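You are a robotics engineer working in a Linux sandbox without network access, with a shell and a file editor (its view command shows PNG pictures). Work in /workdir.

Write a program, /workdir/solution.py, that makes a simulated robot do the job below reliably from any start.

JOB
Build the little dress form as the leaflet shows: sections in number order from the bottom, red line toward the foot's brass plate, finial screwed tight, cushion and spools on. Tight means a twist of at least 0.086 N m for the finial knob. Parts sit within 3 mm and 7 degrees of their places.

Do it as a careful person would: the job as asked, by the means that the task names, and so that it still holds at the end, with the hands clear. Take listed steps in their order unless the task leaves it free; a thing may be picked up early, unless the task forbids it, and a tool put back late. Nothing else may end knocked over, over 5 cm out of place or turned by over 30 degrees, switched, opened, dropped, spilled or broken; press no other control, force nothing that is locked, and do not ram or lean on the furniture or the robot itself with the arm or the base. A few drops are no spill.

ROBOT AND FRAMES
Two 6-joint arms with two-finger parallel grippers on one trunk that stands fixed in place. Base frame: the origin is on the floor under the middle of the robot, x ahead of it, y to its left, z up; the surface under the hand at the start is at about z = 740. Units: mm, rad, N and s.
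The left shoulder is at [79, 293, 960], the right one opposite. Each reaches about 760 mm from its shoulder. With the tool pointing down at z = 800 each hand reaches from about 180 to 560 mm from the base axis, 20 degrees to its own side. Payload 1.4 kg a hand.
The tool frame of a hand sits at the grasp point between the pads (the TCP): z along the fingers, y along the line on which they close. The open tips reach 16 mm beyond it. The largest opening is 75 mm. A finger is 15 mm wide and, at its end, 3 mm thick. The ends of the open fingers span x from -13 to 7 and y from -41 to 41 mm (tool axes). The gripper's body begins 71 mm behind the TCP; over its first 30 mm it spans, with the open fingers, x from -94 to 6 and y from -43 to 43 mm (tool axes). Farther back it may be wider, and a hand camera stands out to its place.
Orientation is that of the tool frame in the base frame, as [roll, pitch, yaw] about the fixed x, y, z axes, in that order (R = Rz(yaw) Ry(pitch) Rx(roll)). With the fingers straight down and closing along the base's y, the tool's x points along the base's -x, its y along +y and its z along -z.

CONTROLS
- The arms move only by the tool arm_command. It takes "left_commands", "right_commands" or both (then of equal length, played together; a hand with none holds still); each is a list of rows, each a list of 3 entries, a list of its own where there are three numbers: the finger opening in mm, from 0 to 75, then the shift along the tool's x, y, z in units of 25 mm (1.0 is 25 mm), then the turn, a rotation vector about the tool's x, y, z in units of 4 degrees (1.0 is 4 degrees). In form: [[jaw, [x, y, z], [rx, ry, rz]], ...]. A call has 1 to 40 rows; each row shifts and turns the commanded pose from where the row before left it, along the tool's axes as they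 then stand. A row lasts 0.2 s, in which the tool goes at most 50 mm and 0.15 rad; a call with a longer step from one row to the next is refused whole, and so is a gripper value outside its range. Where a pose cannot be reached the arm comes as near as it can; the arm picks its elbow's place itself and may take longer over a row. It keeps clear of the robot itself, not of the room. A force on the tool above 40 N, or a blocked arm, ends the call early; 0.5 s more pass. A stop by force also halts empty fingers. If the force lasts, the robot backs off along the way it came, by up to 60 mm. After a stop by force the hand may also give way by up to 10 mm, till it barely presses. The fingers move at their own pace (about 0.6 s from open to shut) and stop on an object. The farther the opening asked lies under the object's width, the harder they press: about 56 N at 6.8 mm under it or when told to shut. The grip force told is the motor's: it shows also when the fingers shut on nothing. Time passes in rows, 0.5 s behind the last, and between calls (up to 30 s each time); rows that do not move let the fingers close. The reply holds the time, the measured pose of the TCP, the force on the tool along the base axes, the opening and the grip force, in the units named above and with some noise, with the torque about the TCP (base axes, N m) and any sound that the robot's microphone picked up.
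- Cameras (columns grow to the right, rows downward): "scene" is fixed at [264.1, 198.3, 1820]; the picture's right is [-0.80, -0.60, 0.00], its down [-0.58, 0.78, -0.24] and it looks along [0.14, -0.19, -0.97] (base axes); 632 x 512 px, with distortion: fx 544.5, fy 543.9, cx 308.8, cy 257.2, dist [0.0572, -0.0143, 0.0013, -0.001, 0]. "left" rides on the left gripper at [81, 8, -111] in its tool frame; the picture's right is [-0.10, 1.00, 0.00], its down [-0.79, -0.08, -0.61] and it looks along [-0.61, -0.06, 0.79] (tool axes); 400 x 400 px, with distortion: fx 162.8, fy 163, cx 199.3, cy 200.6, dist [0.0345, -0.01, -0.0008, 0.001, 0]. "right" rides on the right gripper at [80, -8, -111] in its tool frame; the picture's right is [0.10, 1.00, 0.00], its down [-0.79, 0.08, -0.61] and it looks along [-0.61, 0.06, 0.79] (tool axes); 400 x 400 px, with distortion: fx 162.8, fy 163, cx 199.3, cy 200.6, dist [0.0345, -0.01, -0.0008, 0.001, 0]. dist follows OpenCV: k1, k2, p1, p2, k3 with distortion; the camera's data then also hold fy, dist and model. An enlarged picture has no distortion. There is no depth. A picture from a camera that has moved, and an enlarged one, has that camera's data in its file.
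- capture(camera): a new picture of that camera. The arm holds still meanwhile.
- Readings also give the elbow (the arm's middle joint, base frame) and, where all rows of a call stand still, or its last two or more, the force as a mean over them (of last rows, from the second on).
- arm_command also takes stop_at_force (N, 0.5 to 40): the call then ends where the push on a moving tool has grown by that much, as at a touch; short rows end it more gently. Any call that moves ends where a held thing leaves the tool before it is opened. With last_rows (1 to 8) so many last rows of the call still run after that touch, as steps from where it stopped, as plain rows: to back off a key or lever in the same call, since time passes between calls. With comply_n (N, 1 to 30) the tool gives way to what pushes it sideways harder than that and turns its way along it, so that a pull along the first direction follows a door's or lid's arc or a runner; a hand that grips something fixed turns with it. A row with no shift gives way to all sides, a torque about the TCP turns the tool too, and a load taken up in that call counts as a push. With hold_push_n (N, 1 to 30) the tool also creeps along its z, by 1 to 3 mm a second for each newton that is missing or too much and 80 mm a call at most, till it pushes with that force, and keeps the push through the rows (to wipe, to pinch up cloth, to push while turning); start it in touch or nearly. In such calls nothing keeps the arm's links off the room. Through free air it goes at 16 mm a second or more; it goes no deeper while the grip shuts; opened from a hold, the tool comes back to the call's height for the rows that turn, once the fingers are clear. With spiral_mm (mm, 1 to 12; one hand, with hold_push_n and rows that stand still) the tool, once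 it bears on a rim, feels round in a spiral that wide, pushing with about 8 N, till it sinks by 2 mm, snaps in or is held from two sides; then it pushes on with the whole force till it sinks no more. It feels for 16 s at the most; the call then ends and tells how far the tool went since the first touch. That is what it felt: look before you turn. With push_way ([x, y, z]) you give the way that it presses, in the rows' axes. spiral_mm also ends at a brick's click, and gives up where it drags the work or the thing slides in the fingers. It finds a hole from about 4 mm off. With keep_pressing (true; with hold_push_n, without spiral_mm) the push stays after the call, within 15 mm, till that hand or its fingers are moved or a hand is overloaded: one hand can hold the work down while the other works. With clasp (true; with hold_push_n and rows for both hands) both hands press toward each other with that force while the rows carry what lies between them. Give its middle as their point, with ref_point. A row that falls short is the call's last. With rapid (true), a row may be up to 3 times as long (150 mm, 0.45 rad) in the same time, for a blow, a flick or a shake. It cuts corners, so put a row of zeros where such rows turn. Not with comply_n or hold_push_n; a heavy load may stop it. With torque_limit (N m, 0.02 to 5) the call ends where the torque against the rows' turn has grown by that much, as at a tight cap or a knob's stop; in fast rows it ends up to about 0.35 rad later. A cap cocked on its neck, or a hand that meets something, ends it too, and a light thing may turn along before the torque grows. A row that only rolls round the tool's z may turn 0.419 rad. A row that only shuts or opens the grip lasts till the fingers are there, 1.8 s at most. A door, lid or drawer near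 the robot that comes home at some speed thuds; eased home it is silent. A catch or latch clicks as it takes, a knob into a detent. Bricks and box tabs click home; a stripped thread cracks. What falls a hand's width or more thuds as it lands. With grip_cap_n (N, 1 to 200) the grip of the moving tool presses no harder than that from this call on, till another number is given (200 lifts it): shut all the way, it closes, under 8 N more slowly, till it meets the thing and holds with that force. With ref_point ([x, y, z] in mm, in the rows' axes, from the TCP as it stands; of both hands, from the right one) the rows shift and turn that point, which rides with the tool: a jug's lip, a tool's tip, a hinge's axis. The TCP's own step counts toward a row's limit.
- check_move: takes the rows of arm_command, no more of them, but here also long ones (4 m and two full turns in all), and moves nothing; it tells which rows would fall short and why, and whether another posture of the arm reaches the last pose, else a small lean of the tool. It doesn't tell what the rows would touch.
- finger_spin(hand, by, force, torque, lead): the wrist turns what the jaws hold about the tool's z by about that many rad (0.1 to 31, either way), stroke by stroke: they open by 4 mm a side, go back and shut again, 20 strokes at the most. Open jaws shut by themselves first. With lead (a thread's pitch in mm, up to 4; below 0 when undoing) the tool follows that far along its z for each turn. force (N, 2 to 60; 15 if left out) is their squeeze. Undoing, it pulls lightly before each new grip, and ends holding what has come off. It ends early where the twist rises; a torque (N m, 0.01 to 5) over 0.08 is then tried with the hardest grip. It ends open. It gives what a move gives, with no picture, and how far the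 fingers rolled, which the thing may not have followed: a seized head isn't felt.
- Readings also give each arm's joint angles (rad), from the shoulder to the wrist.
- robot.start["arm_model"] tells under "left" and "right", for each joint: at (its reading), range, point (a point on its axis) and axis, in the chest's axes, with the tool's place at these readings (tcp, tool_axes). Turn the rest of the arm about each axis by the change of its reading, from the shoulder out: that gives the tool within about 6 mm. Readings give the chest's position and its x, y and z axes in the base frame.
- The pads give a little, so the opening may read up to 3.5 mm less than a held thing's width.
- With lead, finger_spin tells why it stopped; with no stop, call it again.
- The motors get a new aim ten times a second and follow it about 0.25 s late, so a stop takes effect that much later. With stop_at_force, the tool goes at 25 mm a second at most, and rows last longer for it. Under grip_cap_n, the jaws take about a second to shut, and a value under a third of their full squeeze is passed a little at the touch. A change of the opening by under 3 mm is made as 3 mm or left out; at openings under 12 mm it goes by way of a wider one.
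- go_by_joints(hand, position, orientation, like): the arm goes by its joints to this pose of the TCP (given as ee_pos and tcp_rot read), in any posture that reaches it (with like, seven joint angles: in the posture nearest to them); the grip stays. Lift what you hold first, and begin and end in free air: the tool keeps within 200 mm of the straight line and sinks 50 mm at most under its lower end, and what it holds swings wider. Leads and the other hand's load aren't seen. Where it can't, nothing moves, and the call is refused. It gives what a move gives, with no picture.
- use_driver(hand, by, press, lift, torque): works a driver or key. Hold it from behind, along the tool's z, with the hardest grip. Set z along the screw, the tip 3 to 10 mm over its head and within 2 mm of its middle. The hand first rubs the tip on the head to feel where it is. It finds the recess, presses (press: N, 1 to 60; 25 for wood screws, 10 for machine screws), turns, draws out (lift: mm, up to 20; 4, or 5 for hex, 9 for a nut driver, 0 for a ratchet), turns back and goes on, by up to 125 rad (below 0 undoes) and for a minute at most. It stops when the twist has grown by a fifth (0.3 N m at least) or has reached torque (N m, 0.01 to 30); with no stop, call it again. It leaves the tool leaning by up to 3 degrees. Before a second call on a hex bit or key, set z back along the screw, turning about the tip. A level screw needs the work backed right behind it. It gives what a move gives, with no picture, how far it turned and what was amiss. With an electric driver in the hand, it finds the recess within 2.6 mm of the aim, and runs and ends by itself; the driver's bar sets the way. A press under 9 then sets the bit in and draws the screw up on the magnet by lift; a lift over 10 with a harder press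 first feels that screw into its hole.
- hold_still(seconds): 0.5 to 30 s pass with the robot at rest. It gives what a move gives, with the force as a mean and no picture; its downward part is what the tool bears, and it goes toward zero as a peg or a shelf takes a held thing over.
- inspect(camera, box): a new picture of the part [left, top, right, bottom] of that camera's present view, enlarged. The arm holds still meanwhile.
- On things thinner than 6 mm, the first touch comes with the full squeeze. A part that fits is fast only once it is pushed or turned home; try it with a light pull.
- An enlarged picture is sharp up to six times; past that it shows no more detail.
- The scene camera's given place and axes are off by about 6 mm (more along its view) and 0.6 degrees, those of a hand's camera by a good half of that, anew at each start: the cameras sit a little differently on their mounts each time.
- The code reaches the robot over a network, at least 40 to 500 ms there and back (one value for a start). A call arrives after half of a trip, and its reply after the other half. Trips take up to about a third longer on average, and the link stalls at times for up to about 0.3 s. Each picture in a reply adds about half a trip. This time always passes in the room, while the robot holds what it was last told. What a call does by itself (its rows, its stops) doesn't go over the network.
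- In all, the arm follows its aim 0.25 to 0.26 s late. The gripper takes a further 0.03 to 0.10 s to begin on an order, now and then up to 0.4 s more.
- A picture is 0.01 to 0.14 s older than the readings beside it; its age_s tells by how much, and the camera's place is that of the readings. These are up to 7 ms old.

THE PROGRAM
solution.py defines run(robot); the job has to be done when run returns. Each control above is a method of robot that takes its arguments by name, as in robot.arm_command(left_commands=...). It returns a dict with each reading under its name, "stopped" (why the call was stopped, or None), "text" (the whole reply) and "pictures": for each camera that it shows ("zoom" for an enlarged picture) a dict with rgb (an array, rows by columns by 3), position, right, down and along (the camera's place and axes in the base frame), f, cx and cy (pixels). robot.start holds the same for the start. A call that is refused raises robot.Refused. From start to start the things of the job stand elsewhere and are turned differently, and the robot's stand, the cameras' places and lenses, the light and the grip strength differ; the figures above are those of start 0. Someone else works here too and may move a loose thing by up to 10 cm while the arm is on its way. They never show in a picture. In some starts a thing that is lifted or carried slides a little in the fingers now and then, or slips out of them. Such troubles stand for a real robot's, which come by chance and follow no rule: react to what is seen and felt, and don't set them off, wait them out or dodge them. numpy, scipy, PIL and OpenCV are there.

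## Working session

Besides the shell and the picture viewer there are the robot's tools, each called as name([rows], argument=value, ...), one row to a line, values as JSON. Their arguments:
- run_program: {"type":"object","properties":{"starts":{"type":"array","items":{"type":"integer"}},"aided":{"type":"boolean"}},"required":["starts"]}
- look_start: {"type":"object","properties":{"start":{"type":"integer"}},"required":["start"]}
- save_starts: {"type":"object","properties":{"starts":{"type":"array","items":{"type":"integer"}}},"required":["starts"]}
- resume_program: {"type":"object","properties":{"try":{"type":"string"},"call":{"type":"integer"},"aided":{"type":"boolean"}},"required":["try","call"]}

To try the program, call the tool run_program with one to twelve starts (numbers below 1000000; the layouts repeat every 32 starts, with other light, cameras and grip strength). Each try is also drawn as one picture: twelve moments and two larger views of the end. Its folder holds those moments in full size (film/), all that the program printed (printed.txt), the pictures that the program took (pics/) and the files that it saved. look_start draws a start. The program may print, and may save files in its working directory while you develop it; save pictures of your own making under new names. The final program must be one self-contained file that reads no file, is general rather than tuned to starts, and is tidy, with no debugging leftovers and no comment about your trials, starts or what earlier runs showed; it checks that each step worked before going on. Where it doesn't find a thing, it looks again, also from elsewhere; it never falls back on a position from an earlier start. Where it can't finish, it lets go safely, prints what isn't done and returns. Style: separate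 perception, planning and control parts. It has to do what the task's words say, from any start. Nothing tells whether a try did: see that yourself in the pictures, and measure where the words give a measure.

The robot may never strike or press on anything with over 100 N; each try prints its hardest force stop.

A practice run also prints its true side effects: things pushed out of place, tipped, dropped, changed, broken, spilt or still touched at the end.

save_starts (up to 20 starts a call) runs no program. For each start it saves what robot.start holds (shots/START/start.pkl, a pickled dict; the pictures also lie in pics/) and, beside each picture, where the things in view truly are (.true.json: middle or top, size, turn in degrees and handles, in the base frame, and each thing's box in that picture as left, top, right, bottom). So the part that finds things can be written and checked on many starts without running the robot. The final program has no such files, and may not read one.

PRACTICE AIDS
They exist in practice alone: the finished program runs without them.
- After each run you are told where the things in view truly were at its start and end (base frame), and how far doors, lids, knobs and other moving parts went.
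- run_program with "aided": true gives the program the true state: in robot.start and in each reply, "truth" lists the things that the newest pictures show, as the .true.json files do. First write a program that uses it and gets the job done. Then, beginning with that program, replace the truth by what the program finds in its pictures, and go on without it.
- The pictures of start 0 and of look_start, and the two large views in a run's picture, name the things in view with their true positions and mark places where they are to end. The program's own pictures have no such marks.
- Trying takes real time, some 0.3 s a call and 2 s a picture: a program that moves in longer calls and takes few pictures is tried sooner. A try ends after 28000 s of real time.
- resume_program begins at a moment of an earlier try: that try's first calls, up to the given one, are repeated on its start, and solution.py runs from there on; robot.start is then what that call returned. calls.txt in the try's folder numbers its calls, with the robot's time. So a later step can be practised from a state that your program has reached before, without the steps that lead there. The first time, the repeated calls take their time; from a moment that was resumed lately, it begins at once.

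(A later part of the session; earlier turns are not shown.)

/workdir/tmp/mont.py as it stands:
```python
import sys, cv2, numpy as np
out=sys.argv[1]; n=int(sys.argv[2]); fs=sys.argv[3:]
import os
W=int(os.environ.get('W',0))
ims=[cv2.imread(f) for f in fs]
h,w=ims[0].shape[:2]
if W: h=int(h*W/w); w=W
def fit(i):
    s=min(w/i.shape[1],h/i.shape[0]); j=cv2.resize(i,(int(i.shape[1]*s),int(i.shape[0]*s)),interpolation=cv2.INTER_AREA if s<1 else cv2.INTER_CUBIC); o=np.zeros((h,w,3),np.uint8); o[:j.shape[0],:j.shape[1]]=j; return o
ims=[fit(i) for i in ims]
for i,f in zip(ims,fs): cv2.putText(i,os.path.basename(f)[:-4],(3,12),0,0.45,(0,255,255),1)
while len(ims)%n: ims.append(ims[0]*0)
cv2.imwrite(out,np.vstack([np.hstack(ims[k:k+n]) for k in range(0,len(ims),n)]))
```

View /workdir/tmp/a.png

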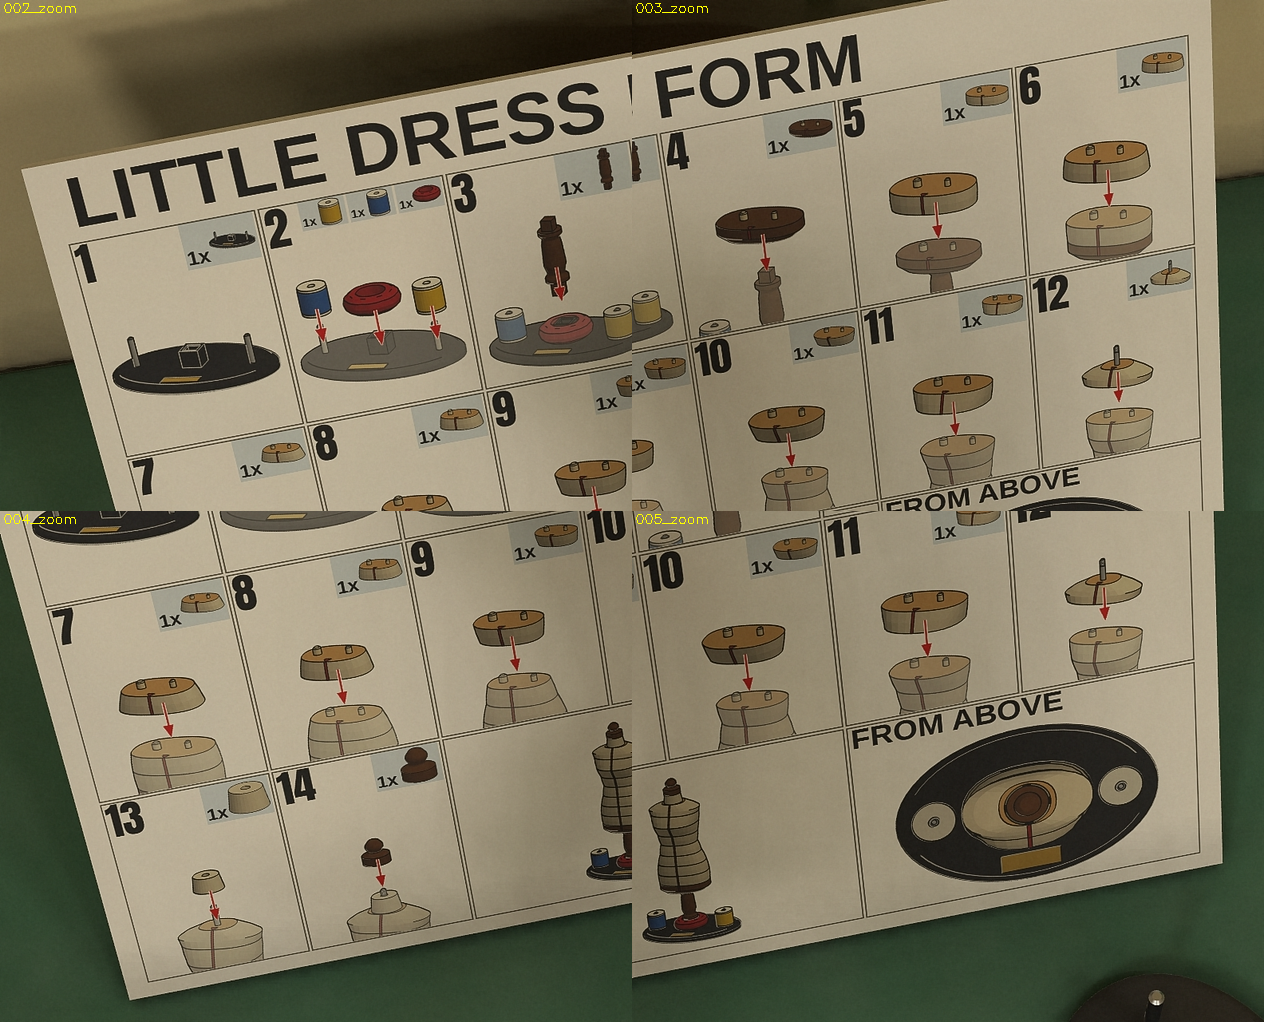

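View /workdir/tmp/b.png

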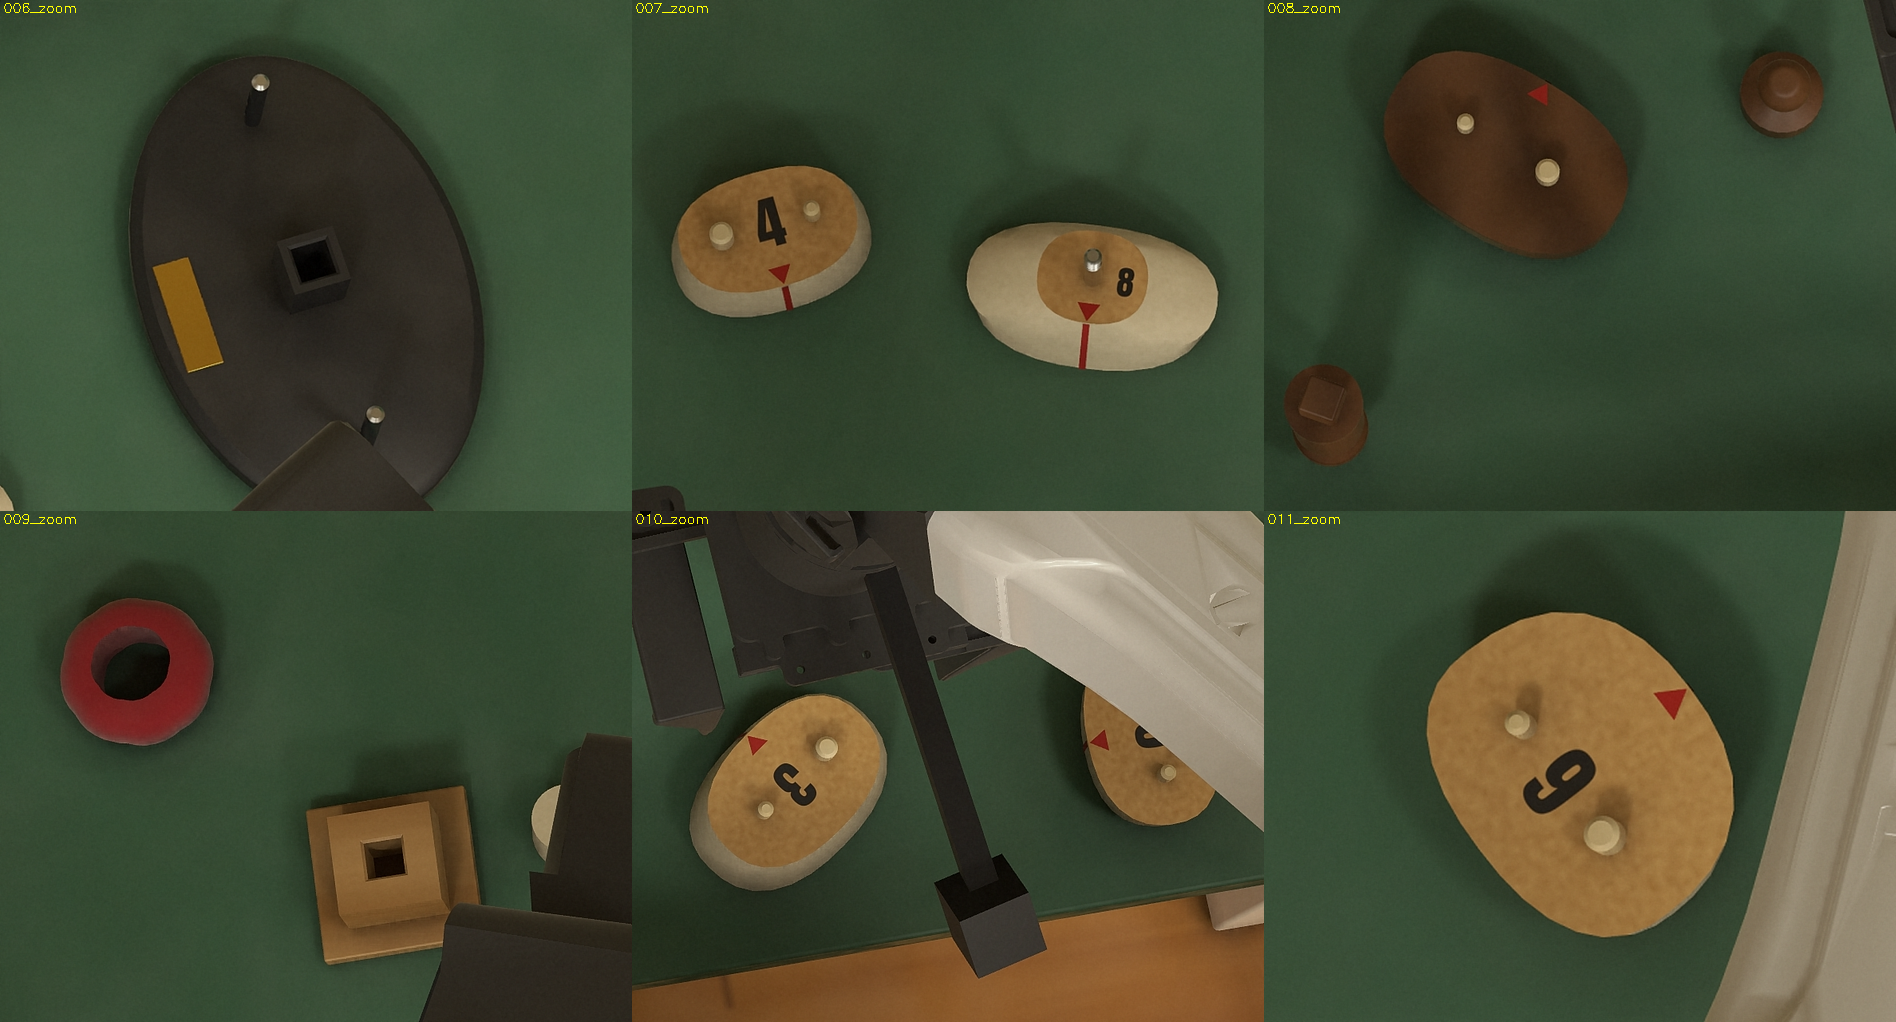

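```bash
cd /workdir; python3 - <<'EOF'
import json, numpy as np, collections, pickle
D=collections.defaultdict(list)
for i in range(16):
    t=json.load(open(f'shots/{i}/pics/000_scene.true.json'))['things']
    s=pickle.load(open(f'shots/{i}/start.pkl','rb'))
    f=[x for x in t if x['name']=='iron foot'][0]
    P=np.array([x['centre'][:2] for x in t])
    d=np.linalg.norm(P[:,None]-P[None],axis=2)+np.eye(len(P))*1e3
    print(i,len(t),f['centre'],f['yaw'],'min d',d.min().round(), s['left_ee_pos'],s['right_ee_pos'],s['chest position'])
    for x in t: D[x['name']].append(x['centre']+x['size']+[x['tilt']])
for k,v in D.items():
    v=np.array(v); r=np.minimum(np.hypot(v[:,0]-60,v[:,1]-300),np.hypot(v[:,0]-60,v[:,1]+300))
    print(k,v.min(0),v.max(0),'r',r.min().round(),r.max().round())
EOF
cat > solution.py <<'EOF'
import numpy as np, time
def run(robot):
    t=time.time()
    def show(r,n):
        nonlocal t
        print(n,round(time.time()-t,2),r['time'],list(r.get('pictures',{})),r['left_ee_pos'],r['left_tcp_rot'],r['left_force'],r['stopped']); t=time.time()
    r=robot.arm_command(left_commands=[[75,[0,0,-1],[0,0,0]]]); show(r,'arm'); print(r['text'])
    r=robot.arm_command(left_commands=[[75,[0,0,1],[0,0,0]]]); show(r,'arm')
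    r=robot.hold_still(seconds=1); show(r,'hold')
    r=robot.capture(camera='left'); show(r,'cap')
    r=robot.inspect(camera='left',box=[150,150,250,250]); show(r,'insp'); print(r['pictures']['zoom']['rgb'].shape)
    r=robot.inspect(camera='left',box=[100,150,300,250]); show(r,'insp'); print(r['pictures']['zoom']['rgb'].shape)
    r=robot.go_by_joints(hand='left',position=[300,300,950],orientation=[3.14,0,3.14]); show(r,'joints'); print(r['text'])
    r=robot.check_move(left_commands=[[75,[-20,0,0],[0,0,0]]]); print(r)
    for i in range(5):
        r=robot.arm_command(left_commands=[[75,[0,0.04,0],[0,0,0]]]); show(r,'arm')
EOF
```

```text
0 16 [544.0, 72.0, 763.0] -90.0 min d 77.0 [356.1, 172.8, 956.6] [305.5, -126.1, 956.4] [0.1, -0.1, 960.2]
1 16 [609.0, -149.0, 763.0] -173.0 min d 96.0 [336.8, 208.8, 957.7] [312.3, -121.1, 957.7] [-0.1, -0.0, 960.1]
2 16 [502.0, 49.0, 763.0] -92.0 min d 86.0 [294.6, 159.8, 1004.4] [259.2, -89.1, 1013.1] [-0.2, -0.2, 960.0]
3 16 [473.0, -121.0, 763.0] -87.0 min d 79.0 [298.0, 407.9, 954.2] [284.2, -272.2, 981.8] [-0.0, -0.2, 960.2]
4 16 [496.0, -53.0, 763.0] -90.0 min d 74.0 [273.1, 25.2, 959.3] [301.0, -253.8, 957.4] [0.0, 0.2, 960.0]
5 16 [500.0, -123.0, 763.0] -90.0 min d 73.0 [303.4, 391.9, 956.4] [337.6, -279.8, 957.0] [-0.0, 0.2, 960.2]
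6 16 [484.0, 47.0, 763.0] -82.0 min d 92.0 [319.7, 96.2, 957.7] [348.3, -184.4, 956.5] [-0.1, 0.1, 960.2]
7 16 [658.0, -201.0, 763.0] -6.0 min d 76.0 [271.3, 40.7, 999.6] [367.8, -225.2, 957.5] [0.0, -0.2, 960.0]
8 16 [517.0, -151.0, 763.0] 156.0 min d 90.0 [268.8, 40.7, 989.7] [361.2, -266.9, 957.5] [0.1, -0.2, 960.0]
9 16 [527.0, 38.0, 763.0] -175.0 min d 81.0 [340.6, 203.0, 957.8] [255.2, -101.4, 1006.0] [0.1, -0.0, 960.1]
10 16 [472.0, -129.0, 763.0] -100.0 min d 77.0 [321.7, 86.7, 957.7] [316.9, -236.0, 1016.4] [-0.0, -0.1, 960.1]
11 16 [556.0, -71.0, 763.0] -179.0 min d 66.0 [314.3, 111.4, 957.6] [357.3, -170.5, 957.8] [-0.2, -0.1, 960.0]
12 16 [514.0, 27.0, 763.0] -85.0 min d 80.0 [321.0, 98.3, 956.4] [338.7, -204.3, 956.4] [0.1, -0.2, 960.1]
13 16 [524.0, 93.0, 763.0] -80.0 min d 76.0 [257.1, 467.5, 1000.6] [299.8, -146.7, 1003.8] [0.1, 0.1, 960.1]
14 16 [565.0, -91.0, 763.0] -85.0 min d 84.0 [265.8, 71.4, 1003.9] [299.6, -251.8, 980.9] [0.1, -0.0, 960.0]
15 16 [531.0, -8.0, 763.0] 169.0 min d 81.0 [302.1, 392.8, 955.1] [313.1, -240.6, 1012.8] [0.1, 0.1, 960.0]
iron foot [ 472. -201.  763.  174.  116.   46.    0.] [658.  93. 763. 174. 116.  46.   0.] r 446.0 606.0
pin cushion ring [320. -11. 750.  58.  58.  20.   0.] [709. 395. 750.  58.  58.  20.   0.] r 375.0 707.0
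turned pole [ 265. -167.  786.   24.   24.   93.    0.] [739. 446. 786.  24.  24.  93.   0.] r 207.0 721.0
hem board [ 266. -332.  753.   86.   56.   26.    0.] [498.  89. 753.  86.  56.  26.   0.] r 319.0 444.0
hem section [ 318. -505.  754.   87.   58.   29.    0.] [ 668. -125.  755.   87.   58.   29.    0.] r 298.0 626.0
hip section [ 272. -108.  754.   87.   58.   29.    0.] [408. 343. 754.  87.  58.  29.   0.] r 246.0 397.0
seat section [ 291. -501.  754.   82.   55.   29.    0.] [515. -62. 755.  82.  55.  29.   0.] r 260.0 511.0
belly section [364.  49. 754.  70.  48.  29.   0.] [710. 503. 754.  70.  48.  29.   0.] r 327.0 672.0
waist section [ 263. -510.  754.   68.   47.   29.    0.] [750. -53. 755.  68.  47.  29.   0.] r 242.0 720.0
rib section [306. 169. 754.  76.  58.  29.   0.] [648. 418. 755.  76.  58.  29.   0.] r 254.0 598.0
bust section [ 321. -505.  754.   82.   58.   29.    0.] [710.  30. 754.  82.  58.  29.   0.] r 263.0 704.0
shoulder section [ 381. -173.  763.   87.   50.   47.    0.] [696. 277. 763.  87.  50.  47.   0.] r 341.0 683.0
neck piece [ 270. -412.  749.   31.   31.   18.    0.] [668. 242. 749.  31.  31.  18.   0.] r 243.0 608.0
short thread spool [ 249. -502.  756.   29.   29.   32.    0.] [760.  34. 756.  29.  29.  32.   0.] r 243.0 712.0
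finial knob [ 319. -580.  754.   28.   28.   28.    0.] [659.  31. 754.  28.  28.  28.   0.] r 267.0 666.0
```

run_program(starts=[0])

```text
start 0: the program crashed; ended at 4 s after 4 calls; force stops 0; side effects: none; picture: runs/004_start0/film.png
truly, at the start (base frame, mm): iron foot middle [544.0, 72.0, 763.0], turned -90.0 degrees; pin cushion ring middle [523.0, 288.0, 750.0], turned -89.0 degrees; turned pole middle [451.0, 446.0, 786.0], turned 109.0 degrees; hem board middle [398.0, 20.0, 753.0], turned -178.0 degrees; hem section middle [514.0, -302.0, 754.0], turned -16.0 degrees; hip section middle [393.0, 153.0, 754.0], turned -154.0 degrees; seat section middle [400.0, -126.0, 755.0], turned -91.0 degrees; belly section middle [528.0, 429.0, 754.0], turned 45.0 degrees; waist section middle [370.0, -339.0, 754.0], turned 126.0 degrees; rib section middle [411.0, 285.0, 754.0], turned -62.0 degrees; bust section middle [666.0, -321.0, 754.0], turned 105.0 degrees; shoulder section middle [494.0, -173.0, 763.0], turned 70.0 degrees; neck piece middle [331.0, -183.0, 749.0], turned -70.0 degrees; short thread spool middle [404.0, -207.0, 756.0], turned -54.0 degrees; short thread spool middle [632.0, -236.0, 756.0], turned -86.0 degrees; finial knob middle [635.0, -25.0, 754.0], turned -107.0 degrees
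truly, at the end (base frame, mm): iron foot middle [544.0, 72.0, 763.0], turned -90.0 degrees; pin cushion ring middle [523.0, 288.0, 750.0], turned -89.0 degrees; turned pole middle [451.0, 446.0, 786.0], turned 109.0 degrees; hem board middle [398.0, 20.0, 753.0], turned -178.0 degrees; hem section middle [514.0, -302.0, 754.0], turned -16.0 degrees; hip section middle [393.0, 153.0, 754.0], turned -154.0 degrees; seat section middle [400.0, -126.0, 755.0], turned -91.0 degrees; belly section middle [528.0, 429.0, 754.0], turned 45.0 degrees; waist section middle [370.0, -339.0, 754.0], turned 126.0 degrees; rib section middle [411.0, 285.0, 754.0], turned -62.0 degrees; bust section middle [666.0, -321.0, 754.0], turned 105.0 degrees; shoulder section middle [494.0, -173.0, 763.0], turned 70.0 degrees; neck piece middle [331.0, -183.0, 749.0], turned -70.0 degrees; short thread spool middle [404.0, -207.0, 756.0], turned -54.0 degrees; short thread spool middle [632.0, -236.0, 756.0], turned -86.0 degrees; finial knob middle [635.0, -25.0, 754.0], turned -107.0 degrees
arm 0.64 0.8 [] [354.7, 174.2, 976.8] [-3.141, -0.002, 3.14] [-0.6, 0.9, -1.7] None
time: 0.8
left_ee_pos: [354.7, 174.2, 976.8]
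left_tcp_rot: [-3.141, -0.002, 3.14]
left_force: [-0.6, 0.9, -1.7]
left_torque: [0.0, -0.04, 0.0]
left_finger_gap: 75.0
left_grasp_force: 0.0
left_joint angles: [0.356, 0.347, 0.0, 1.429, 1.367, 1.571, 0.354]
left_elbow: [163.0, 262.0, 1207.9]
right_ee_pos: [305.6, -126.1, 956.4]
right_tcp_rot: [-3.142, -0.016, -3.136]
right_force: [-0.3, -0.5, -0.1]
right_torque: [-0.01, -0.02, -0.04]
right_finger_gap: 75.0
right_grasp_force: 0.1
right_joint angles: [0.538, 0.269, 0.0, 1.616, 1.271, 1.564, 0.532]
right_elbow: [137.1, -254.1, 1215.0]
left joints allow a turn about the tool's z of: [2.443, -1.745]
chest position: [0.1, -0.1, 960.2]
chest axes: [[1.0, 0.0, 0.0], [0.0, 1.0, 0.0], [0.0, 0.0, 1.0]]
arm 0.67 1.8 [] [356.1, 173.3, 958.3] [-3.14, 0.005, 3.14] [1.6, -1.1, 0.6] None
hold 0.51 3.6 [] [355.0, 173.6, 957.1] [-3.141, 0.0, 3.14] [0.6, -0.3, 1.0] None
Traceback (most recent call last):
  File "solution.py", line 10, in run
    r=robot.capture(camera='left'); show(r,'cap')
                                    ~~~~^^^^^^^^^
  File "solution.py", line 6, in show
    print(n,round(time.time()-t,2),r['time'],list(r.get('pictures',{})),r['left_ee_pos'],r['left_tcp_rot'],r['left_force'],r['stopped']); t=time.time()
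                                   ~^^^^^^^^
KeyError: 'time'
```

```bash
cd /workdir; cat > solution.py <<'EOF'
import numpy as np, time, pickle, os
def run(robot):
    t=time.time(); log=[]
    f=open('log.txt','w')
    print(os.getcwd(), time.time())
    def show(r,n):
        nonlocal t
        print(n,round(time.time()-t,2),r.get('time'),r.get('left_ee_pos'),r.get('left_tcp_rot'),r.get('left_force'),r.get('left_joint angles'),r['stopped'],file=f); t=time.time()
    Z=[75,[0,0,0],[0,0,0]]
    show(robot.start,'start')
    for k in range(2): show(robot.arm_command(left_commands=[Z]),'zero')
    show(robot.arm_command(left_commands=[[75,[0,0,1],[0,0,0]]]*2),'down50')
    for k in range(3): show(robot.hold_still(seconds=0.5),'hold')
    show(robot.hold_still(seconds=4),'hold4')
    show(robot.arm_command(left_commands=[[75,[-1,0,0],[0,0,0]]]*2),'fwd50')
    for k in range(3): show(robot.hold_still(seconds=0.5),'hold')
    show(robot.hold_still(seconds=4),'hold4')
    for ax in range(3):
      for sg in (1,-1):
        for i in range(6):
            v=[0,0,0]; v[ax]=0.04*sg
            show(robot.arm_command(left_commands=[[75,v,[0,0,0]]]),'step%d %d'%(ax,sg))
        show(robot.hold_still(seconds=2),'hold2')
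    r=robot.capture(camera='left'); show(r,'cap'); print(r['text'],file=f)
    r=robot.inspect(camera='left',box=[150,150,250,250]); show(r,'insp'); print(r['pictures']['zoom']['rgb'].shape,file=f)
    r=robot.inspect(camera='left',box=[100,150,300,250]); show(r,'insp'); print(r['pictures']['zoom']['rgb'].shape,file=f)
    r=robot.inspect(camera='scene',box=[100,150,300,250]); show(r,'insp'); print(r['pictures']['zoom']['rgb'].shape,file=f)
    r=robot.go_by_joints(hand='left',position=[300,300,950],orientation=[3.14,0,3.14]); show(r,'joints')
    r=robot.check_move(left_commands=[[75,[-20,0,0],[0,0,0]]]); print(r,file=f)
    print(time.time())
EOF
```

```text
(no output)
```

run_program(starts=[0,1,3], aided=true)

```text
start 0: the program ran to its end; ended at 72 s after 60 calls; force stops 0; side effects: none; picture: runs/005_start0/film.png
truly, at the start (base frame, mm): iron foot middle [544.0, 72.0, 763.0], turned -90.0 degrees; pin cushion ring middle [523.0, 288.0, 750.0], turned -89.0 degrees; turned pole middle [451.0, 446.0, 786.0], turned 109.0 degrees; hem board middle [398.0, 20.0, 753.0], turned -178.0 degrees; hem section middle [514.0, -302.0, 754.0], turned -16.0 degrees; hip section middle [393.0, 153.0, 754.0], turned -154.0 degrees; seat section middle [400.0, -126.0, 755.0], turned -91.0 degrees; belly section middle [528.0, 429.0, 754.0], turned 45.0 degrees; waist section middle [370.0, -339.0, 754.0], turned 126.0 degrees; rib section middle [411.0, 285.0, 754.0], turned -62.0 degrees; bust section middle [666.0, -321.0, 754.0], turned 105.0 degrees; shoulder section middle [494.0, -173.0, 763.0], turned 70.0 degrees; neck piece middle [331.0, -183.0, 749.0], turned -70.0 degrees; short thread spool middle [404.0, -207.0, 756.0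], turned -54.0 degrees; short thread spool middle [632.0, -236.0, 756.0], turned -86.0 degrees; finial knob middle [635.0, -25.0, 754.0], turned -107.0 degrees
truly, at the end (base frame, mm): iron foot middle [544.0, 72.0, 763.0], turned -90.0 degrees; pin cushion ring middle [523.0, 288.0, 750.0], turned -89.0 degrees; turned pole middle [451.0, 446.0, 786.0], turned 109.0 degrees; hem board middle [398.0, 20.0, 753.0], turned -178.0 degrees; hem section middle [514.0, -302.0, 754.0], turned -16.0 degrees; hip section middle [393.0, 153.0, 754.0], turned -154.0 degrees; seat section middle [400.0, -126.0, 755.0], turned -91.0 degrees; belly section middle [528.0, 429.0, 754.0], turned 45.0 degrees; waist section middle [370.0, -339.0, 754.0], turned 126.0 degrees; rib section middle [411.0, 285.0, 754.0], turned -62.0 degrees; bust section middle [666.0, -321.0, 754.0], turned 105.0 degrees; shoulder section middle [494.0, -173.0, 763.0], turned 70.0 degrees; neck piece middle [331.0, -183.0, 749.0], turned -70.0 degrees; short thread spool middle [404.0, -207.0, 756.0], turned -54.0 degrees; short thread spool middle [632.0, -236.0, 756.0], turned -86.0 degrees; finial knob middle [635.0, -25.0, 754.0], turned -107.0 degrees
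/workdir/runs/005_start0 1798167972.0617306
1798168005.0558712

start 1: the program ran to its end; ended at 74 s after 60 calls; force stops 0; side effects: none; picture: runs/005_start1/film.png
truly, at the start (base frame, mm): iron foot middle [609.0, -149.0, 763.0], turned -173.0 degrees; pin cushion ring middle [666.0, 395.0, 750.0], turned -152.0 degrees; turned pole middle [309.0, 117.0, 786.0], turned 61.0 degrees; hem board middle [391.0, 45.0, 753.0], turned 49.0 degrees; hem section middle [485.0, -311.0, 754.0], turned -156.0 degrees; hip section middle [384.0, 262.0, 754.0], turned 8.0 degrees; seat section middle [308.0, -133.0, 754.0], turned 125.0 degrees; belly section middle [589.0, 114.0, 754.0], turned -83.0 degrees; waist section middle [305.0, -264.0, 754.0], turned 180.0 degrees; rib section middle [365.0, 391.0, 754.0], turned 29.0 degrees; bust section middle [427.0, -146.0, 754.0], turned -118.0 degrees; shoulder section middle [551.0, 8.0, 763.0], turned -107.0 degrees; neck piece middle [580.0, 242.0, 749.0], turned 171.0 degrees; short thread spool middle [718.0, -345.0, 756.0], turned -53.0 degrees; short thread spool middle [351.0, -348.0, 756.0], turned -46.0 degrees; finial knob middle [397.0, -51.0, 754.0], turned 73.0 degrees
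truly, at the end (base frame, mm): iron foot middle [609.0, -149.0, 763.0], turned -173.0 degrees; pin cushion ring middle [666.0, 395.0, 750.0], turned -152.0 degrees; turned pole middle [309.0, 117.0, 786.0], turned 61.0 degrees; hem board middle [391.0, 45.0, 753.0], turned 49.0 degrees; hem section middle [485.0, -311.0, 754.0], turned -156.0 degrees; hip section middle [384.0, 262.0, 754.0], turned 8.0 degrees; seat section middle [308.0, -133.0, 754.0], turned 125.0 degrees; belly section middle [589.0, 114.0, 754.0], turned -83.0 degrees; waist section middle [305.0, -264.0, 754.0], turned 180.0 degrees; rib section middle [365.0, 391.0, 754.0], turned 29.0 degrees; bust section middle [427.0, -146.0, 754.0], turned -118.0 degrees; shoulder section middle [551.0, 8.0, 763.0], turned -107.0 degrees; neck piece middle [580.0, 242.0, 749.0], turned 171.0 degrees; short thread spool middle [718.0, -345.0, 756.0], turned -53.0 degrees; short thread spool middle [351.0, -348.0, 756.0], turned -46.0 degrees; finial knob middle [397.0, -51.0, 754.0], turned 73.0 degrees
/workdir/runs/005_start1 1798167970.8707395
1798168005.0230162

start 3: the program ran to its end; ended at 63 s after 60 calls; force stops 0; side effects: none; picture: runs/005_start3/film.png
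truly, at the start (base frame, mm): iron foot middle [473.0, -121.0, 763.0], turned -87.0 degrees; pin cushion ring middle [590.0, -11.0, 750.0], turned -105.0 degrees; turned pole middle [739.0, 58.0, 786.0], turned -126.0 degrees; hem board middle [403.0, -332.0, 753.0], turned 91.0 degrees; hem section middle [366.0, -479.0, 754.0], turned -23.0 degrees; hip section middle [311.0, 114.0, 754.0], turned -38.0 degrees; seat section middle [334.0, -80.0, 755.0], turned 131.0 degrees; belly section middle [710.0, 131.0, 754.0], turned -136.0 degrees; waist section middle [750.0, -506.0, 754.0], turned 40.0 degrees; rib section middle [477.0, 243.0, 754.0], turned -160.0 degrees; bust section middle [321.0, -269.0, 754.0], turned 82.0 degrees; shoulder section middle [473.0, 70.0, 763.0], turned -38.0 degrees; neck piece middle [591.0, -153.0, 749.0], turned -49.0 degrees; short thread spool middle [475.0, -415.0, 756.0], turned -46.0 degrees; short thread spool middle [524.0, -502.0, 756.0], turned -40.0 degrees; finial knob middle [603.0, -307.0, 754.0], turned -12.0 degrees
truly, at the end (base frame, mm): iron foot middle [473.0, -121.0, 763.0], turned -87.0 degrees; pin cushion ring middle [590.0, -11.0, 750.0], turned -105.0 degrees; turned pole middle [739.0, 58.0, 786.0], turned -126.0 degrees; hem board middle [403.0, -332.0, 753.0], turned 91.0 degrees; hem section middle [366.0, -479.0, 754.0], turned -23.0 degrees; hip section middle [311.0, 114.0, 754.0], turned -38.0 degrees; seat section middle [334.0, -80.0, 755.0], turned 131.0 degrees; belly section middle [710.0, 131.0, 754.0], turned -136.0 degrees; waist section middle [750.0, -506.0, 754.0], turned 40.0 degrees; rib section middle [477.0, 243.0, 754.0], turned -160.0 degrees; bust section middle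 [321.0, -269.0, 754.0], turned 82.0 degrees; shoulder section middle [473.0, 70.0, 763.0], turned -38.0 degrees; neck piece middle [591.0, -153.0, 749.0], turned -49.0 degrees; short thread spool middle [475.0, -415.0, 756.0], turned -46.0 degrees; short thread spool middle [524.0, -502.0, 756.0], turned -40.0 degrees; finial knob middle [603.0, -307.0, 754.0], turned -12.0 degrees
/workdir/runs/005_start3 1798167972.5557163
1798168002.3248596
```

```bash
cd /workdir; sed -e 's/None//g' runs/005_start0/log.txt | awk '{gsub(/, /,","); print}' | cut -c1-150; tail -1 runs/005_start0/log.txt
```

```text
start 0.0 0.0 [356.1,172.8,956.6] [-3.14,0.004,3.138] [-0.3,1.0,-0.4] [0.358,0.347,0.0,1.508,1.281,1.571,0.356] 
zero 0.4 0.8 [356.1,173.1,956.6] [-3.14,0.005,3.14] [-0.4,0.2,0.3] [0.358,0.347,0.0,1.508,1.281,1.571,0.356] 
zero 0.4 1.7 [356.1,173.1,956.6] [-3.14,0.005,3.14] [0.6,0.2,0.1] [0.358,0.347,0.0,1.508,1.281,1.571,0.356] 
down50 0.55 2.8 [357.6,171.7,912.8] [-3.136,0.015,3.138] [0.7,-0.3,1.4] [0.36,0.365,0.0,1.658,1.101,1.571,0.356] 
hold 0.48 4.0 [357.6,172.1,912.7] [-3.136,0.015,3.14] [0.2,-0.1,1.0] [0.358,0.365,0.0,1.658,1.101,1.571,0.356] 
hold 0.52 5.2 [357.5,172.1,912.5] [-3.136,0.015,3.14] [-0.8,0.5,-0.1] [0.36,0.365,0.0,1.658,1.103,1.571,0.356] 
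hold 0.7 6.4 [357.5,172.1,912.5] [-3.136,0.015,3.14] [-0.7,0.0,0.1] [0.358,0.365,0.0,1.658,1.101,1.571,0.356] 
hold4 1.68 11.1 [357.4,172.2,912.2] [-3.136,0.014,3.14] [-0.8,0.2,1.5] [0.36,0.367,0.0,1.66,1.101,1.571,0.356] 
fwd50 0.66 12.2 [406.9,170.3,911.3] [-3.138,0.014,-3.142] [-3.1,1.5,-1.5] [0.321,0.552,0.0,1.391,1.185,1.571,0.321] 
hold 0.37 13.3 [407.4,170.1,911.3] [-3.136,0.016,-3.142] [-2.2,0.0,-0.9] [0.321,0.552,0.0,1.389,1.183,1.571,0.321] 
hold 0.4 14.5 [407.5,169.9,911.2] [-3.136,0.018,-3.141] [-2.4,0.2,-0.4] [0.321,0.552,0.0,1.389,1.183,1.571,0.321] 
hold 0.4 15.7 [407.6,170.0,911.2] [-3.136,0.018,-3.141] [-1.8,0.5,0.4] [0.321,0.552,0.0,1.389,1.183,1.571,0.321] 
hold4 1.57 20.4 [407.9,170.1,911.3] [-3.136,0.018,-3.141] [-2.7,0.9,-0.6] [0.319,0.552,0.0,1.389,1.183,1.571,0.321] 
step0 1 0.75 21.3 [408.0,169.9,911.3] [-3.136,0.018,-3.141] [-1.0,-0.5,0.1] [0.321,0.552,0.0,1.389,1.183,1.571,0.321] 
step0 1 0.43 22.2 [406.7,170.5,910.1] [-3.138,0.014,3.142] [1.1,0.0,1.0] [0.319,0.552,0.0,1.395,1.182,1.571,0.319] 
step0 1 0.41 23.1 [404.8,171.4,908.4] [-3.14,0.006,-3.141] [0.9,-0.3,0.9] [0.319,0.552,0.0,1.403,1.182,1.571,0.319] 
step0 1 0.33 24.0 [402.7,171.5,907.3] [3.142,0.0,3.142] [0.7,-0.3,0.3] [0.321,0.552,0.0,1.41,1.182,1.571,0.321] 
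step0 1 0.33 24.9 [400.2,172.1,904.3] [3.138,-0.009,3.14] [1.7,-1.1,0.5] [0.321,0.55,0.0,1.422,1.178,1.571,0.321] 
step0 1 0.45 25.8 [399.2,172.7,903.8] [3.138,-0.01,3.141] [3.8,-1.6,0.5] [0.321,0.548,0.0,1.428,1.176,1.571,0.319] 
hold2 1.22 28.5 [398.9,172.4,903.7] [3.136,-0.012,3.139] [2.2,-1.1,0.0] [0.321,0.548,0.0,1.429,1.176,1.571,0.321] 
step0 -1 0.34 29.4 [398.9,172.9,903.6] [3.136,-0.012,3.141] [-0.7,-1.1,0.3] [0.319,0.55,0.0,1.428,1.178,1.571,0.319] 
step0 -1 0.36 30.3 [399.0,172.5,903.6] [3.136,-0.012,3.139] [0.5,-0.1,-0.2] [0.321,0.55,0.0,1.428,1.176,1.571,0.319] 
step0 -1 0.34 31.2 [399.1,172.8,903.6] [3.136,-0.012,3.141] [0.0,-0.6,-0.9] [0.319,0.55,0.0,1.428,1.176,1.571,0.319] 
step0 -1 0.63 32.1 [399.7,172.8,904.0] [3.138,-0.01,3.141] [-2.0,0.7,-1.4] [0.319,0.55,0.0,1.426,1.176,1.571,0.319] 
step0 -1 0.33 33.0 [403.1,172.0,906.7] [-3.141,0.002,-3.142] [-1.6,1.3,-0.2] [0.319,0.55,0.0,1.412,1.178,1.571,0.319] 
step0 -1 0.33 33.9 [404.5,171.6,907.8] [-3.14,0.007,3.141] [-2.2,1.1,-0.5] [0.319,0.55,0.0,1.407,1.178,1.571,0.319] 
hold2 0.73 36.6 [404.7,171.5,907.9] [-3.14,0.007,3.141] [-2.2,0.5,-0.9] [0.319,0.55,0.0,1.407,1.178,1.571,0.319] 
step1 1 0.71 37.6 [404.8,171.8,907.9] [-3.14,0.009,3.141] [-0.8,0.5,-0.6] [0.319,0.55,0.0,1.407,1.176,1.571,0.319] 
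step1 1 0.3 38.5 [405.6,172.9,908.0] [-3.14,0.009,3.141] [-0.9,0.0,-1.2] [0.316,0.55,0.0,1.405,1.176,1.571,0.314] 
step1 1 0.3 39.4 [405.7,173.3,908.1] [-3.14,0.009,3.141] [0.0,-0.3,0.2] [0.314,0.55,0.0,1.405,1.176,1.571,0.314] 
step1 1 0.31 40.3 [405.6,173.8,907.8] [-3.14,0.009,3.141] [0.7,-0.4,0.1] [0.314,0.55,0.0,1.407,1.176,1.571,0.312] 
step1 1 0.36 41.3 [406.4,175.7,908.0] [-3.14,0.009,3.141] [-0.1,0.0,-0.2] [0.309,0.55,0.0,1.405,1.176,1.571,0.309] 
step1 1 0.33 42.2 [406.4,175.8,908.0] [-3.14,0.009,3.141] [-0.6,-0.3,0.4] [0.309,0.55,0.0,1.405,1.176,1.571,0.309] 
hold2 1.33 44.9 [406.4,175.9,908.0] [-3.14,0.009,-3.14] [-0.2,-0.3,0.3] [0.307,0.55,0.0,1.407,1.176,1.571,0.309] 
step1 -1 0.39 45.8 [406.4,175.9,908.0] [-3.14,0.009,-3.14] [0.0,-0.2,-0.1] [0.307,0.55,0.0,1.407,1.176,1.571,0.309] 
step1 -1 0.31 46.7 [406.4,175.9,907.9] [-3.14,0.009,-3.14] [-0.7,-0.3,0.1] [0.307,0.55,0.0,1.405,1.176,1.571,0.309] 
step1 -1 0.43 47.6 [406.4,175.8,907.9] [-3.14,0.007,-3.14] [-0.7,0.9,0.0] [0.309,0.55,0.0,1.405,1.178,1.571,0.309] 
step1 -1 0.66 48.4 [406.1,175.2,907.9] [-3.14,0.007,3.141] [-1.0,-0.2,-1.1] [0.311,0.552,0.0,1.405,1.178,1.571,0.309] 
step1 -1 0.29 49.3 [406.0,175.0,908.1] [-3.14,0.009,3.14] [-0.9,1.0,-0.5] [0.311,0.552,0.0,1.405,1.178,1.571,0.309] 
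step1 -1 0.4 50.2 [405.8,173.9,907.9] [-3.14,0.009,3.138] [-1.0,0.0,-0.7] [0.312,0.552,0.0,1.405,1.178,1.571,0.311] 
hold2 0.9 52.9 [406.0,173.9,907.9] [-3.14,0.009,3.138] [-1.1,0.1,-0.5] [0.312,0.552,0.0,1.405,1.178,1.571,0.311] 
step2 1 0.78 53.8 [406.0,173.6,907.9] [-3.14,0.009,3.138] [-1.5,0.8,-0.5] [0.314,0.552,0.0,1.405,1.176,1.571,0.311] 
step2 1 0.46 54.7 [406.3,173.9,907.8] [-3.14,0.009,3.138] [-0.3,0.5,0.3] [0.312,0.552,0.0,1.405,1.176,1.571,0.309] 
step2 1 0.44 55.5 [406.8,173.9,907.5] [-3.138,0.01,3.138] [-1.8,0.8,0.0] [0.312,0.552,0.0,1.405,1.175,1.571,0.311] 
step2 1 0.47 56.4 [406.8,173.5,907.6] [-3.138,0.01,3.138] [-0.6,0.8,0.3] [0.314,0.552,0.0,1.405,1.173,1.571,0.311] 
step2 1 0.4 57.4 [407.4,173.0,906.9] [-3.138,0.014,3.138] [2.3,-0.6,0.1] [0.314,0.552,0.0,1.407,1.168,1.571,0.311] 
step2 1 0.29 58.3 [407.3,173.2,906.1] [-3.138,0.014,3.138] [0.0,0.2,1.2] [0.314,0.552,0.0,1.41,1.166,1.571,0.311] 
hold2 1.07 61.1 [407.1,173.1,906.0] [-3.138,0.012,3.138] [-0.2,-0.3,0.7] [0.314,0.553,0.0,1.41,1.166,1.571,0.311] 
step2 -1 0.3 62.0 [407.1,173.3,905.9] [-3.138,0.012,3.138] [0.0,-0.3,0.1] [0.314,0.553,0.0,1.41,1.166,1.571,0.311] 
step2 -1 0.3 62.9 [407.1,173.4,905.9] [-3.138,0.012,3.138] [-0.5,0.6,0.1] [0.314,0.553,0.0,1.41,1.166,1.571,0.311] 
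step2 -1 0.3 63.8 [406.8,173.6,906.1] [-3.138,0.011,3.138] [-1.4,-0.2,0.0] [0.314,0.552,0.0,1.41,1.168,1.571,0.311] 
step2 -1 0.82 64.7 [406.6,173.6,906.1] [-3.138,0.011,3.138] [-1.1,1.3,0.6] [0.314,0.553,0.0,1.41,1.168,1.571,0.311] 
step2 -1 0.45 65.6 [406.3,173.7,906.1] [-3.14,0.009,3.138] [-0.2,0.7,0.6] [0.314,0.553,0.0,1.41,1.169,1.571,0.311] 
step2 -1 0.49 66.6 [406.2,173.7,906.3] [-3.14,0.009,3.138] [-1.2,0.6,-0.5] [0.314,0.553,0.0,1.408,1.171,1.571,0.311] 
hold2 1.23 69.3 [406.4,173.6,906.4] [-3.14,0.009,3.138] [-1.1,0.8,-1.5] [0.314,0.553,0.0,1.408,1.171,1.571,0.311] 
cap 0.92      
taken
insp 0.4      
(400,400,3)
insp 0.42      
(400,400,3)
insp 0.61      
(511,632,3)
joints 0.54 71.8 [302.3,299.6,949.7] [3.138,0.007,3.142] [2.4,0.4,0.5] [0.003,0.056,0.0,1.887,1.192,1.574,0.003] 
{'stopped': ,'text': 'left hand would fall short: row 1 (row 1: joint 4 at its end (1 is at the shoulder); short by 322.0 mm and 0.0 rad; no clear pos
{'stopped': None, 'text': 'left hand would fall short: row 1 (row 1: joint 4 at its end (1 is at the shoulder); short by 322.0 mm and 0.0 rad; no clear posture reaches the last pose from here)', 'left hand would fall short': 'row 1 (row 1: joint 4 at its end (1 is at the shoulder); short by 322.0 mm and 0.0 rad; no clear posture reaches the last pose from here)', 'truth': [{'name': 'iron foot', 'centre': [544.0, 72.0, 763.0], 'size': [174.0, 116.0, 46.0], 'yaw': -90.0, 'tilt': 0, 'foot_top_z': [740.0, 786.0]}, {'name': 'pin cushion ring', 'centre': [523.0, 288.0, 750.0], 'size': [58.0, 58.0, 20.0], 'yaw': -89.0, 'tilt': 0, 'foot_top_z': [740.0, 760.0]}, {'name': 'turned pole', 'centre': [451.0, 446.0, 786.0], 'size': [24.0, 24.0, 93.0], 'yaw': 109.0, 'tilt': 0, 'foot_top_z': [740.0, 833.0]}, {'name': 'hem board', 'centre': [398.0, 20.0,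 753.0], 'size': [86.0, 56.0, 26.0], 'yaw': -178.0, 'tilt': 0, 'foot_top_z': [740.0, 766.0]}, {'name': 'hem section', 'centre': [514.0, -302.0, 754.0], 'size': [87.0, 58.0, 29.0], 'yaw': -16.0, 'tilt': 0, 'foot_top_z': [740.0, 769.0]}, {'name': 'hip section', 'centre': [393.0, 153.0, 754.0], 'size': [87.0, 58.0, 29.0], 'yaw': -154.0, 'tilt': 0, 'foot_top_z': [740.0, 769.0]}, {'name': 'seat section', 'centre': [400.0, -126.0, 755.0], 'size': [82.0, 55.0, 29.0], 'yaw': -91.0, 'tilt': 0, 'foot_top_z': [740.0, 769.0]}, {'name': 'belly section', 'centre': [528.0, 429.0, 754.0], 'size': [70.0, 48.0, 29.0], 'yaw': 45.0, 'tilt': 0, 'foot_top_z': [740.0, 769.0]}, {'name': 'waist section', 'centre': [370.0, -339.0, 754.0], 'size': [68.0, 47.0, 29.0], 'yaw': 126.0, 'tilt': 0, 'foot_top_z': [740.0, 769.0]}, {'name': 'rib section', 'centre': [411.0, 285.0, 754.0], 'size': [76.0, 58.0, 29.0], 'yaw': -62.0, 'tilt': 0, 'foot_top_z': [740.0, 769.0]}, {'name': 'bust section', 'centre': [666.0, -321.0, 754.0], 'size': [82.0, 58.0, 29.0], 'yaw': 105.0, 'tilt': 0, 'foot_top_z': [740.0, 769.0]}, {'name': 'shoulder section', 'centre': [494.0, -173.0, 763.0], 'size': [87.0, 50.0, 47.0], 'yaw': 70.0, 'tilt': 0, 'foot_top_z': [740.0, 787.0]}, {'name': 'neck piece', 'centre': [331.0, -183.0, 749.0], 'size': [31.0, 31.0, 18.0], 'yaw': -70.0, 'tilt': 0, 'foot_top_z': [740.0, 758.0]}, {'name': 'short thread spool', 'centre': [404.0, -207.0, 756.0], 'size': [29.0, 29.0, 32.0], 'yaw': -54.0, 'tilt': 0, 'foot_top_z': [740.0, 772.0]}, {'name': 'short thread spool', 'centre': [632.0, -236.0, 756.0], 'size': [29.0, 29.0, 32.0], 'yaw': -86.0, 'tilt': 0, 'foot_top_z': [740.0, 772.0]}, {'name': 'finial knob', 'centre': [635.0, -25.0, 754.0], 'size': [28.0, 28.0, 28.0], 'yaw': -107.0, 'tilt': 0, 'foot_top_z':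 [740.0, 768.0]}], 'pictures': {}}
```

```bash
mkdir -p /workdir/src; cd /workdir
python3 - <<'EOF'
import pickle, numpy as np
from scipy.spatial.transform import Rotation as Ro
np.set_printoptions(precision=3,suppress=True,linewidth=150)
res={'left':[],'right':[]}
for i in range(16):
  s=pickle.load(open(f'shots/{i}/start.pkl','rb'))
  for h in ('left','right'):
    m=s['arm_model'][h]; P=np.array(m['point']); A=np.array(m['axis']); q=np.array(m['at']); Rt=np.array(m['tool_axes']); t=np.array(m['tcp'])
    # undo joints to a reference
    ref=np.array([0,0,0,np.pi/2,np.pi/2,np.pi/2,0])
    P=P.copy();A=A.copy(); X=Rt.copy()
    for j in (0,1,3,4,5,6):
        R=Ro.from_rotvec(A[j]/np.linalg.norm(A[j])*(ref[j]-q[j])).as_matrix(); o=P[j].copy()
        P[j+1:]=(P[j+1:]-o)@R.T+o; A[j+1:]=A[j+1:]@R.T; t=R@(t-o)+o; X=X@R.T
    res[h].append(np.vstack([P,A,t,X]))
for h in res:
    a=np.array(res[h]); print(h); print(np.hstack([a.mean(0),a.std(0)]))
EOF
```

```text
left
[[ 60.    300.    -40.9     0.      0.      0.   ]
 [ 79.993 299.968  -0.      0.023   0.025   0.   ]
 [ 79.993 299.968  -0.      0.023   0.025   0.   ]
 [ 79.994 299.976 263.999   0.037   0.024   0.035]
 [324.988 299.983 324.003   0.037   0.031   0.031]
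 [364.496 300.007 250.016   0.03    0.029   0.038]
 [324.995 300.    214.712   0.035   0.03    0.035]
 [  0.      0.     -1.      0.      0.      0.   ]
 [ -0.      1.      0.      0.      0.      0.   ]
 [  0.      0.      0.      0.      0.      0.   ]
 [ -0.      1.     -0.      0.      0.      0.   ]
 [ -0.      1.      0.      0.      0.      0.   ]
 [  1.      0.      0.      0.      0.      0.   ]
 [ -0.      0.      1.      0.      0.      0.   ]
 [281.013 299.982  83.717   0.03    0.031   0.033]
 [ -1.     -0.     -0.      0.      0.      0.   ]
 [ -0.      1.     -0.      0.      0.      0.   ]
 [  0.     -0.     -1.      0.      0.      0.   ]]
right
[[  60.    -300.     -40.9      0.       0.       0.   ]
 [  80.011 -299.973   -0.       0.028    0.03     0.   ]
 [  80.011 -299.973   -0.       0.028    0.03     0.   ]
 [  79.999 -299.981  263.995    0.036    0.027    0.028]
 [ 324.996 -299.97   323.99     0.034    0.032    0.03 ]
 [ 364.502 -299.991  249.996    0.031    0.03     0.04 ]
 [ 324.999 -299.999  214.697    0.028    0.033    0.036]
 [   0.       0.       1.       0.       0.       0.   ]
 [  -0.       1.       0.       0.       0.       0.   ]
 [   0.       0.       0.       0.       0.       0.   ]
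 [  -0.       1.      -0.       0.       0.       0.   ]
 [  -0.       1.      -0.       0.       0.       0.   ]
 [  -1.      -0.      -0.       0.       0.       0.   ]
 [   0.       0.      -1.       0.       0.       0.   ]
 [ 281.009 -300.003   83.704    0.026    0.041    0.037]
 [  -1.      -0.       0.       0.       0.       0.   ]
 [  -0.       1.       0.       0.       0.       0.   ]
 [   0.       0.      -1.       0.       0.       0.   ]]
```

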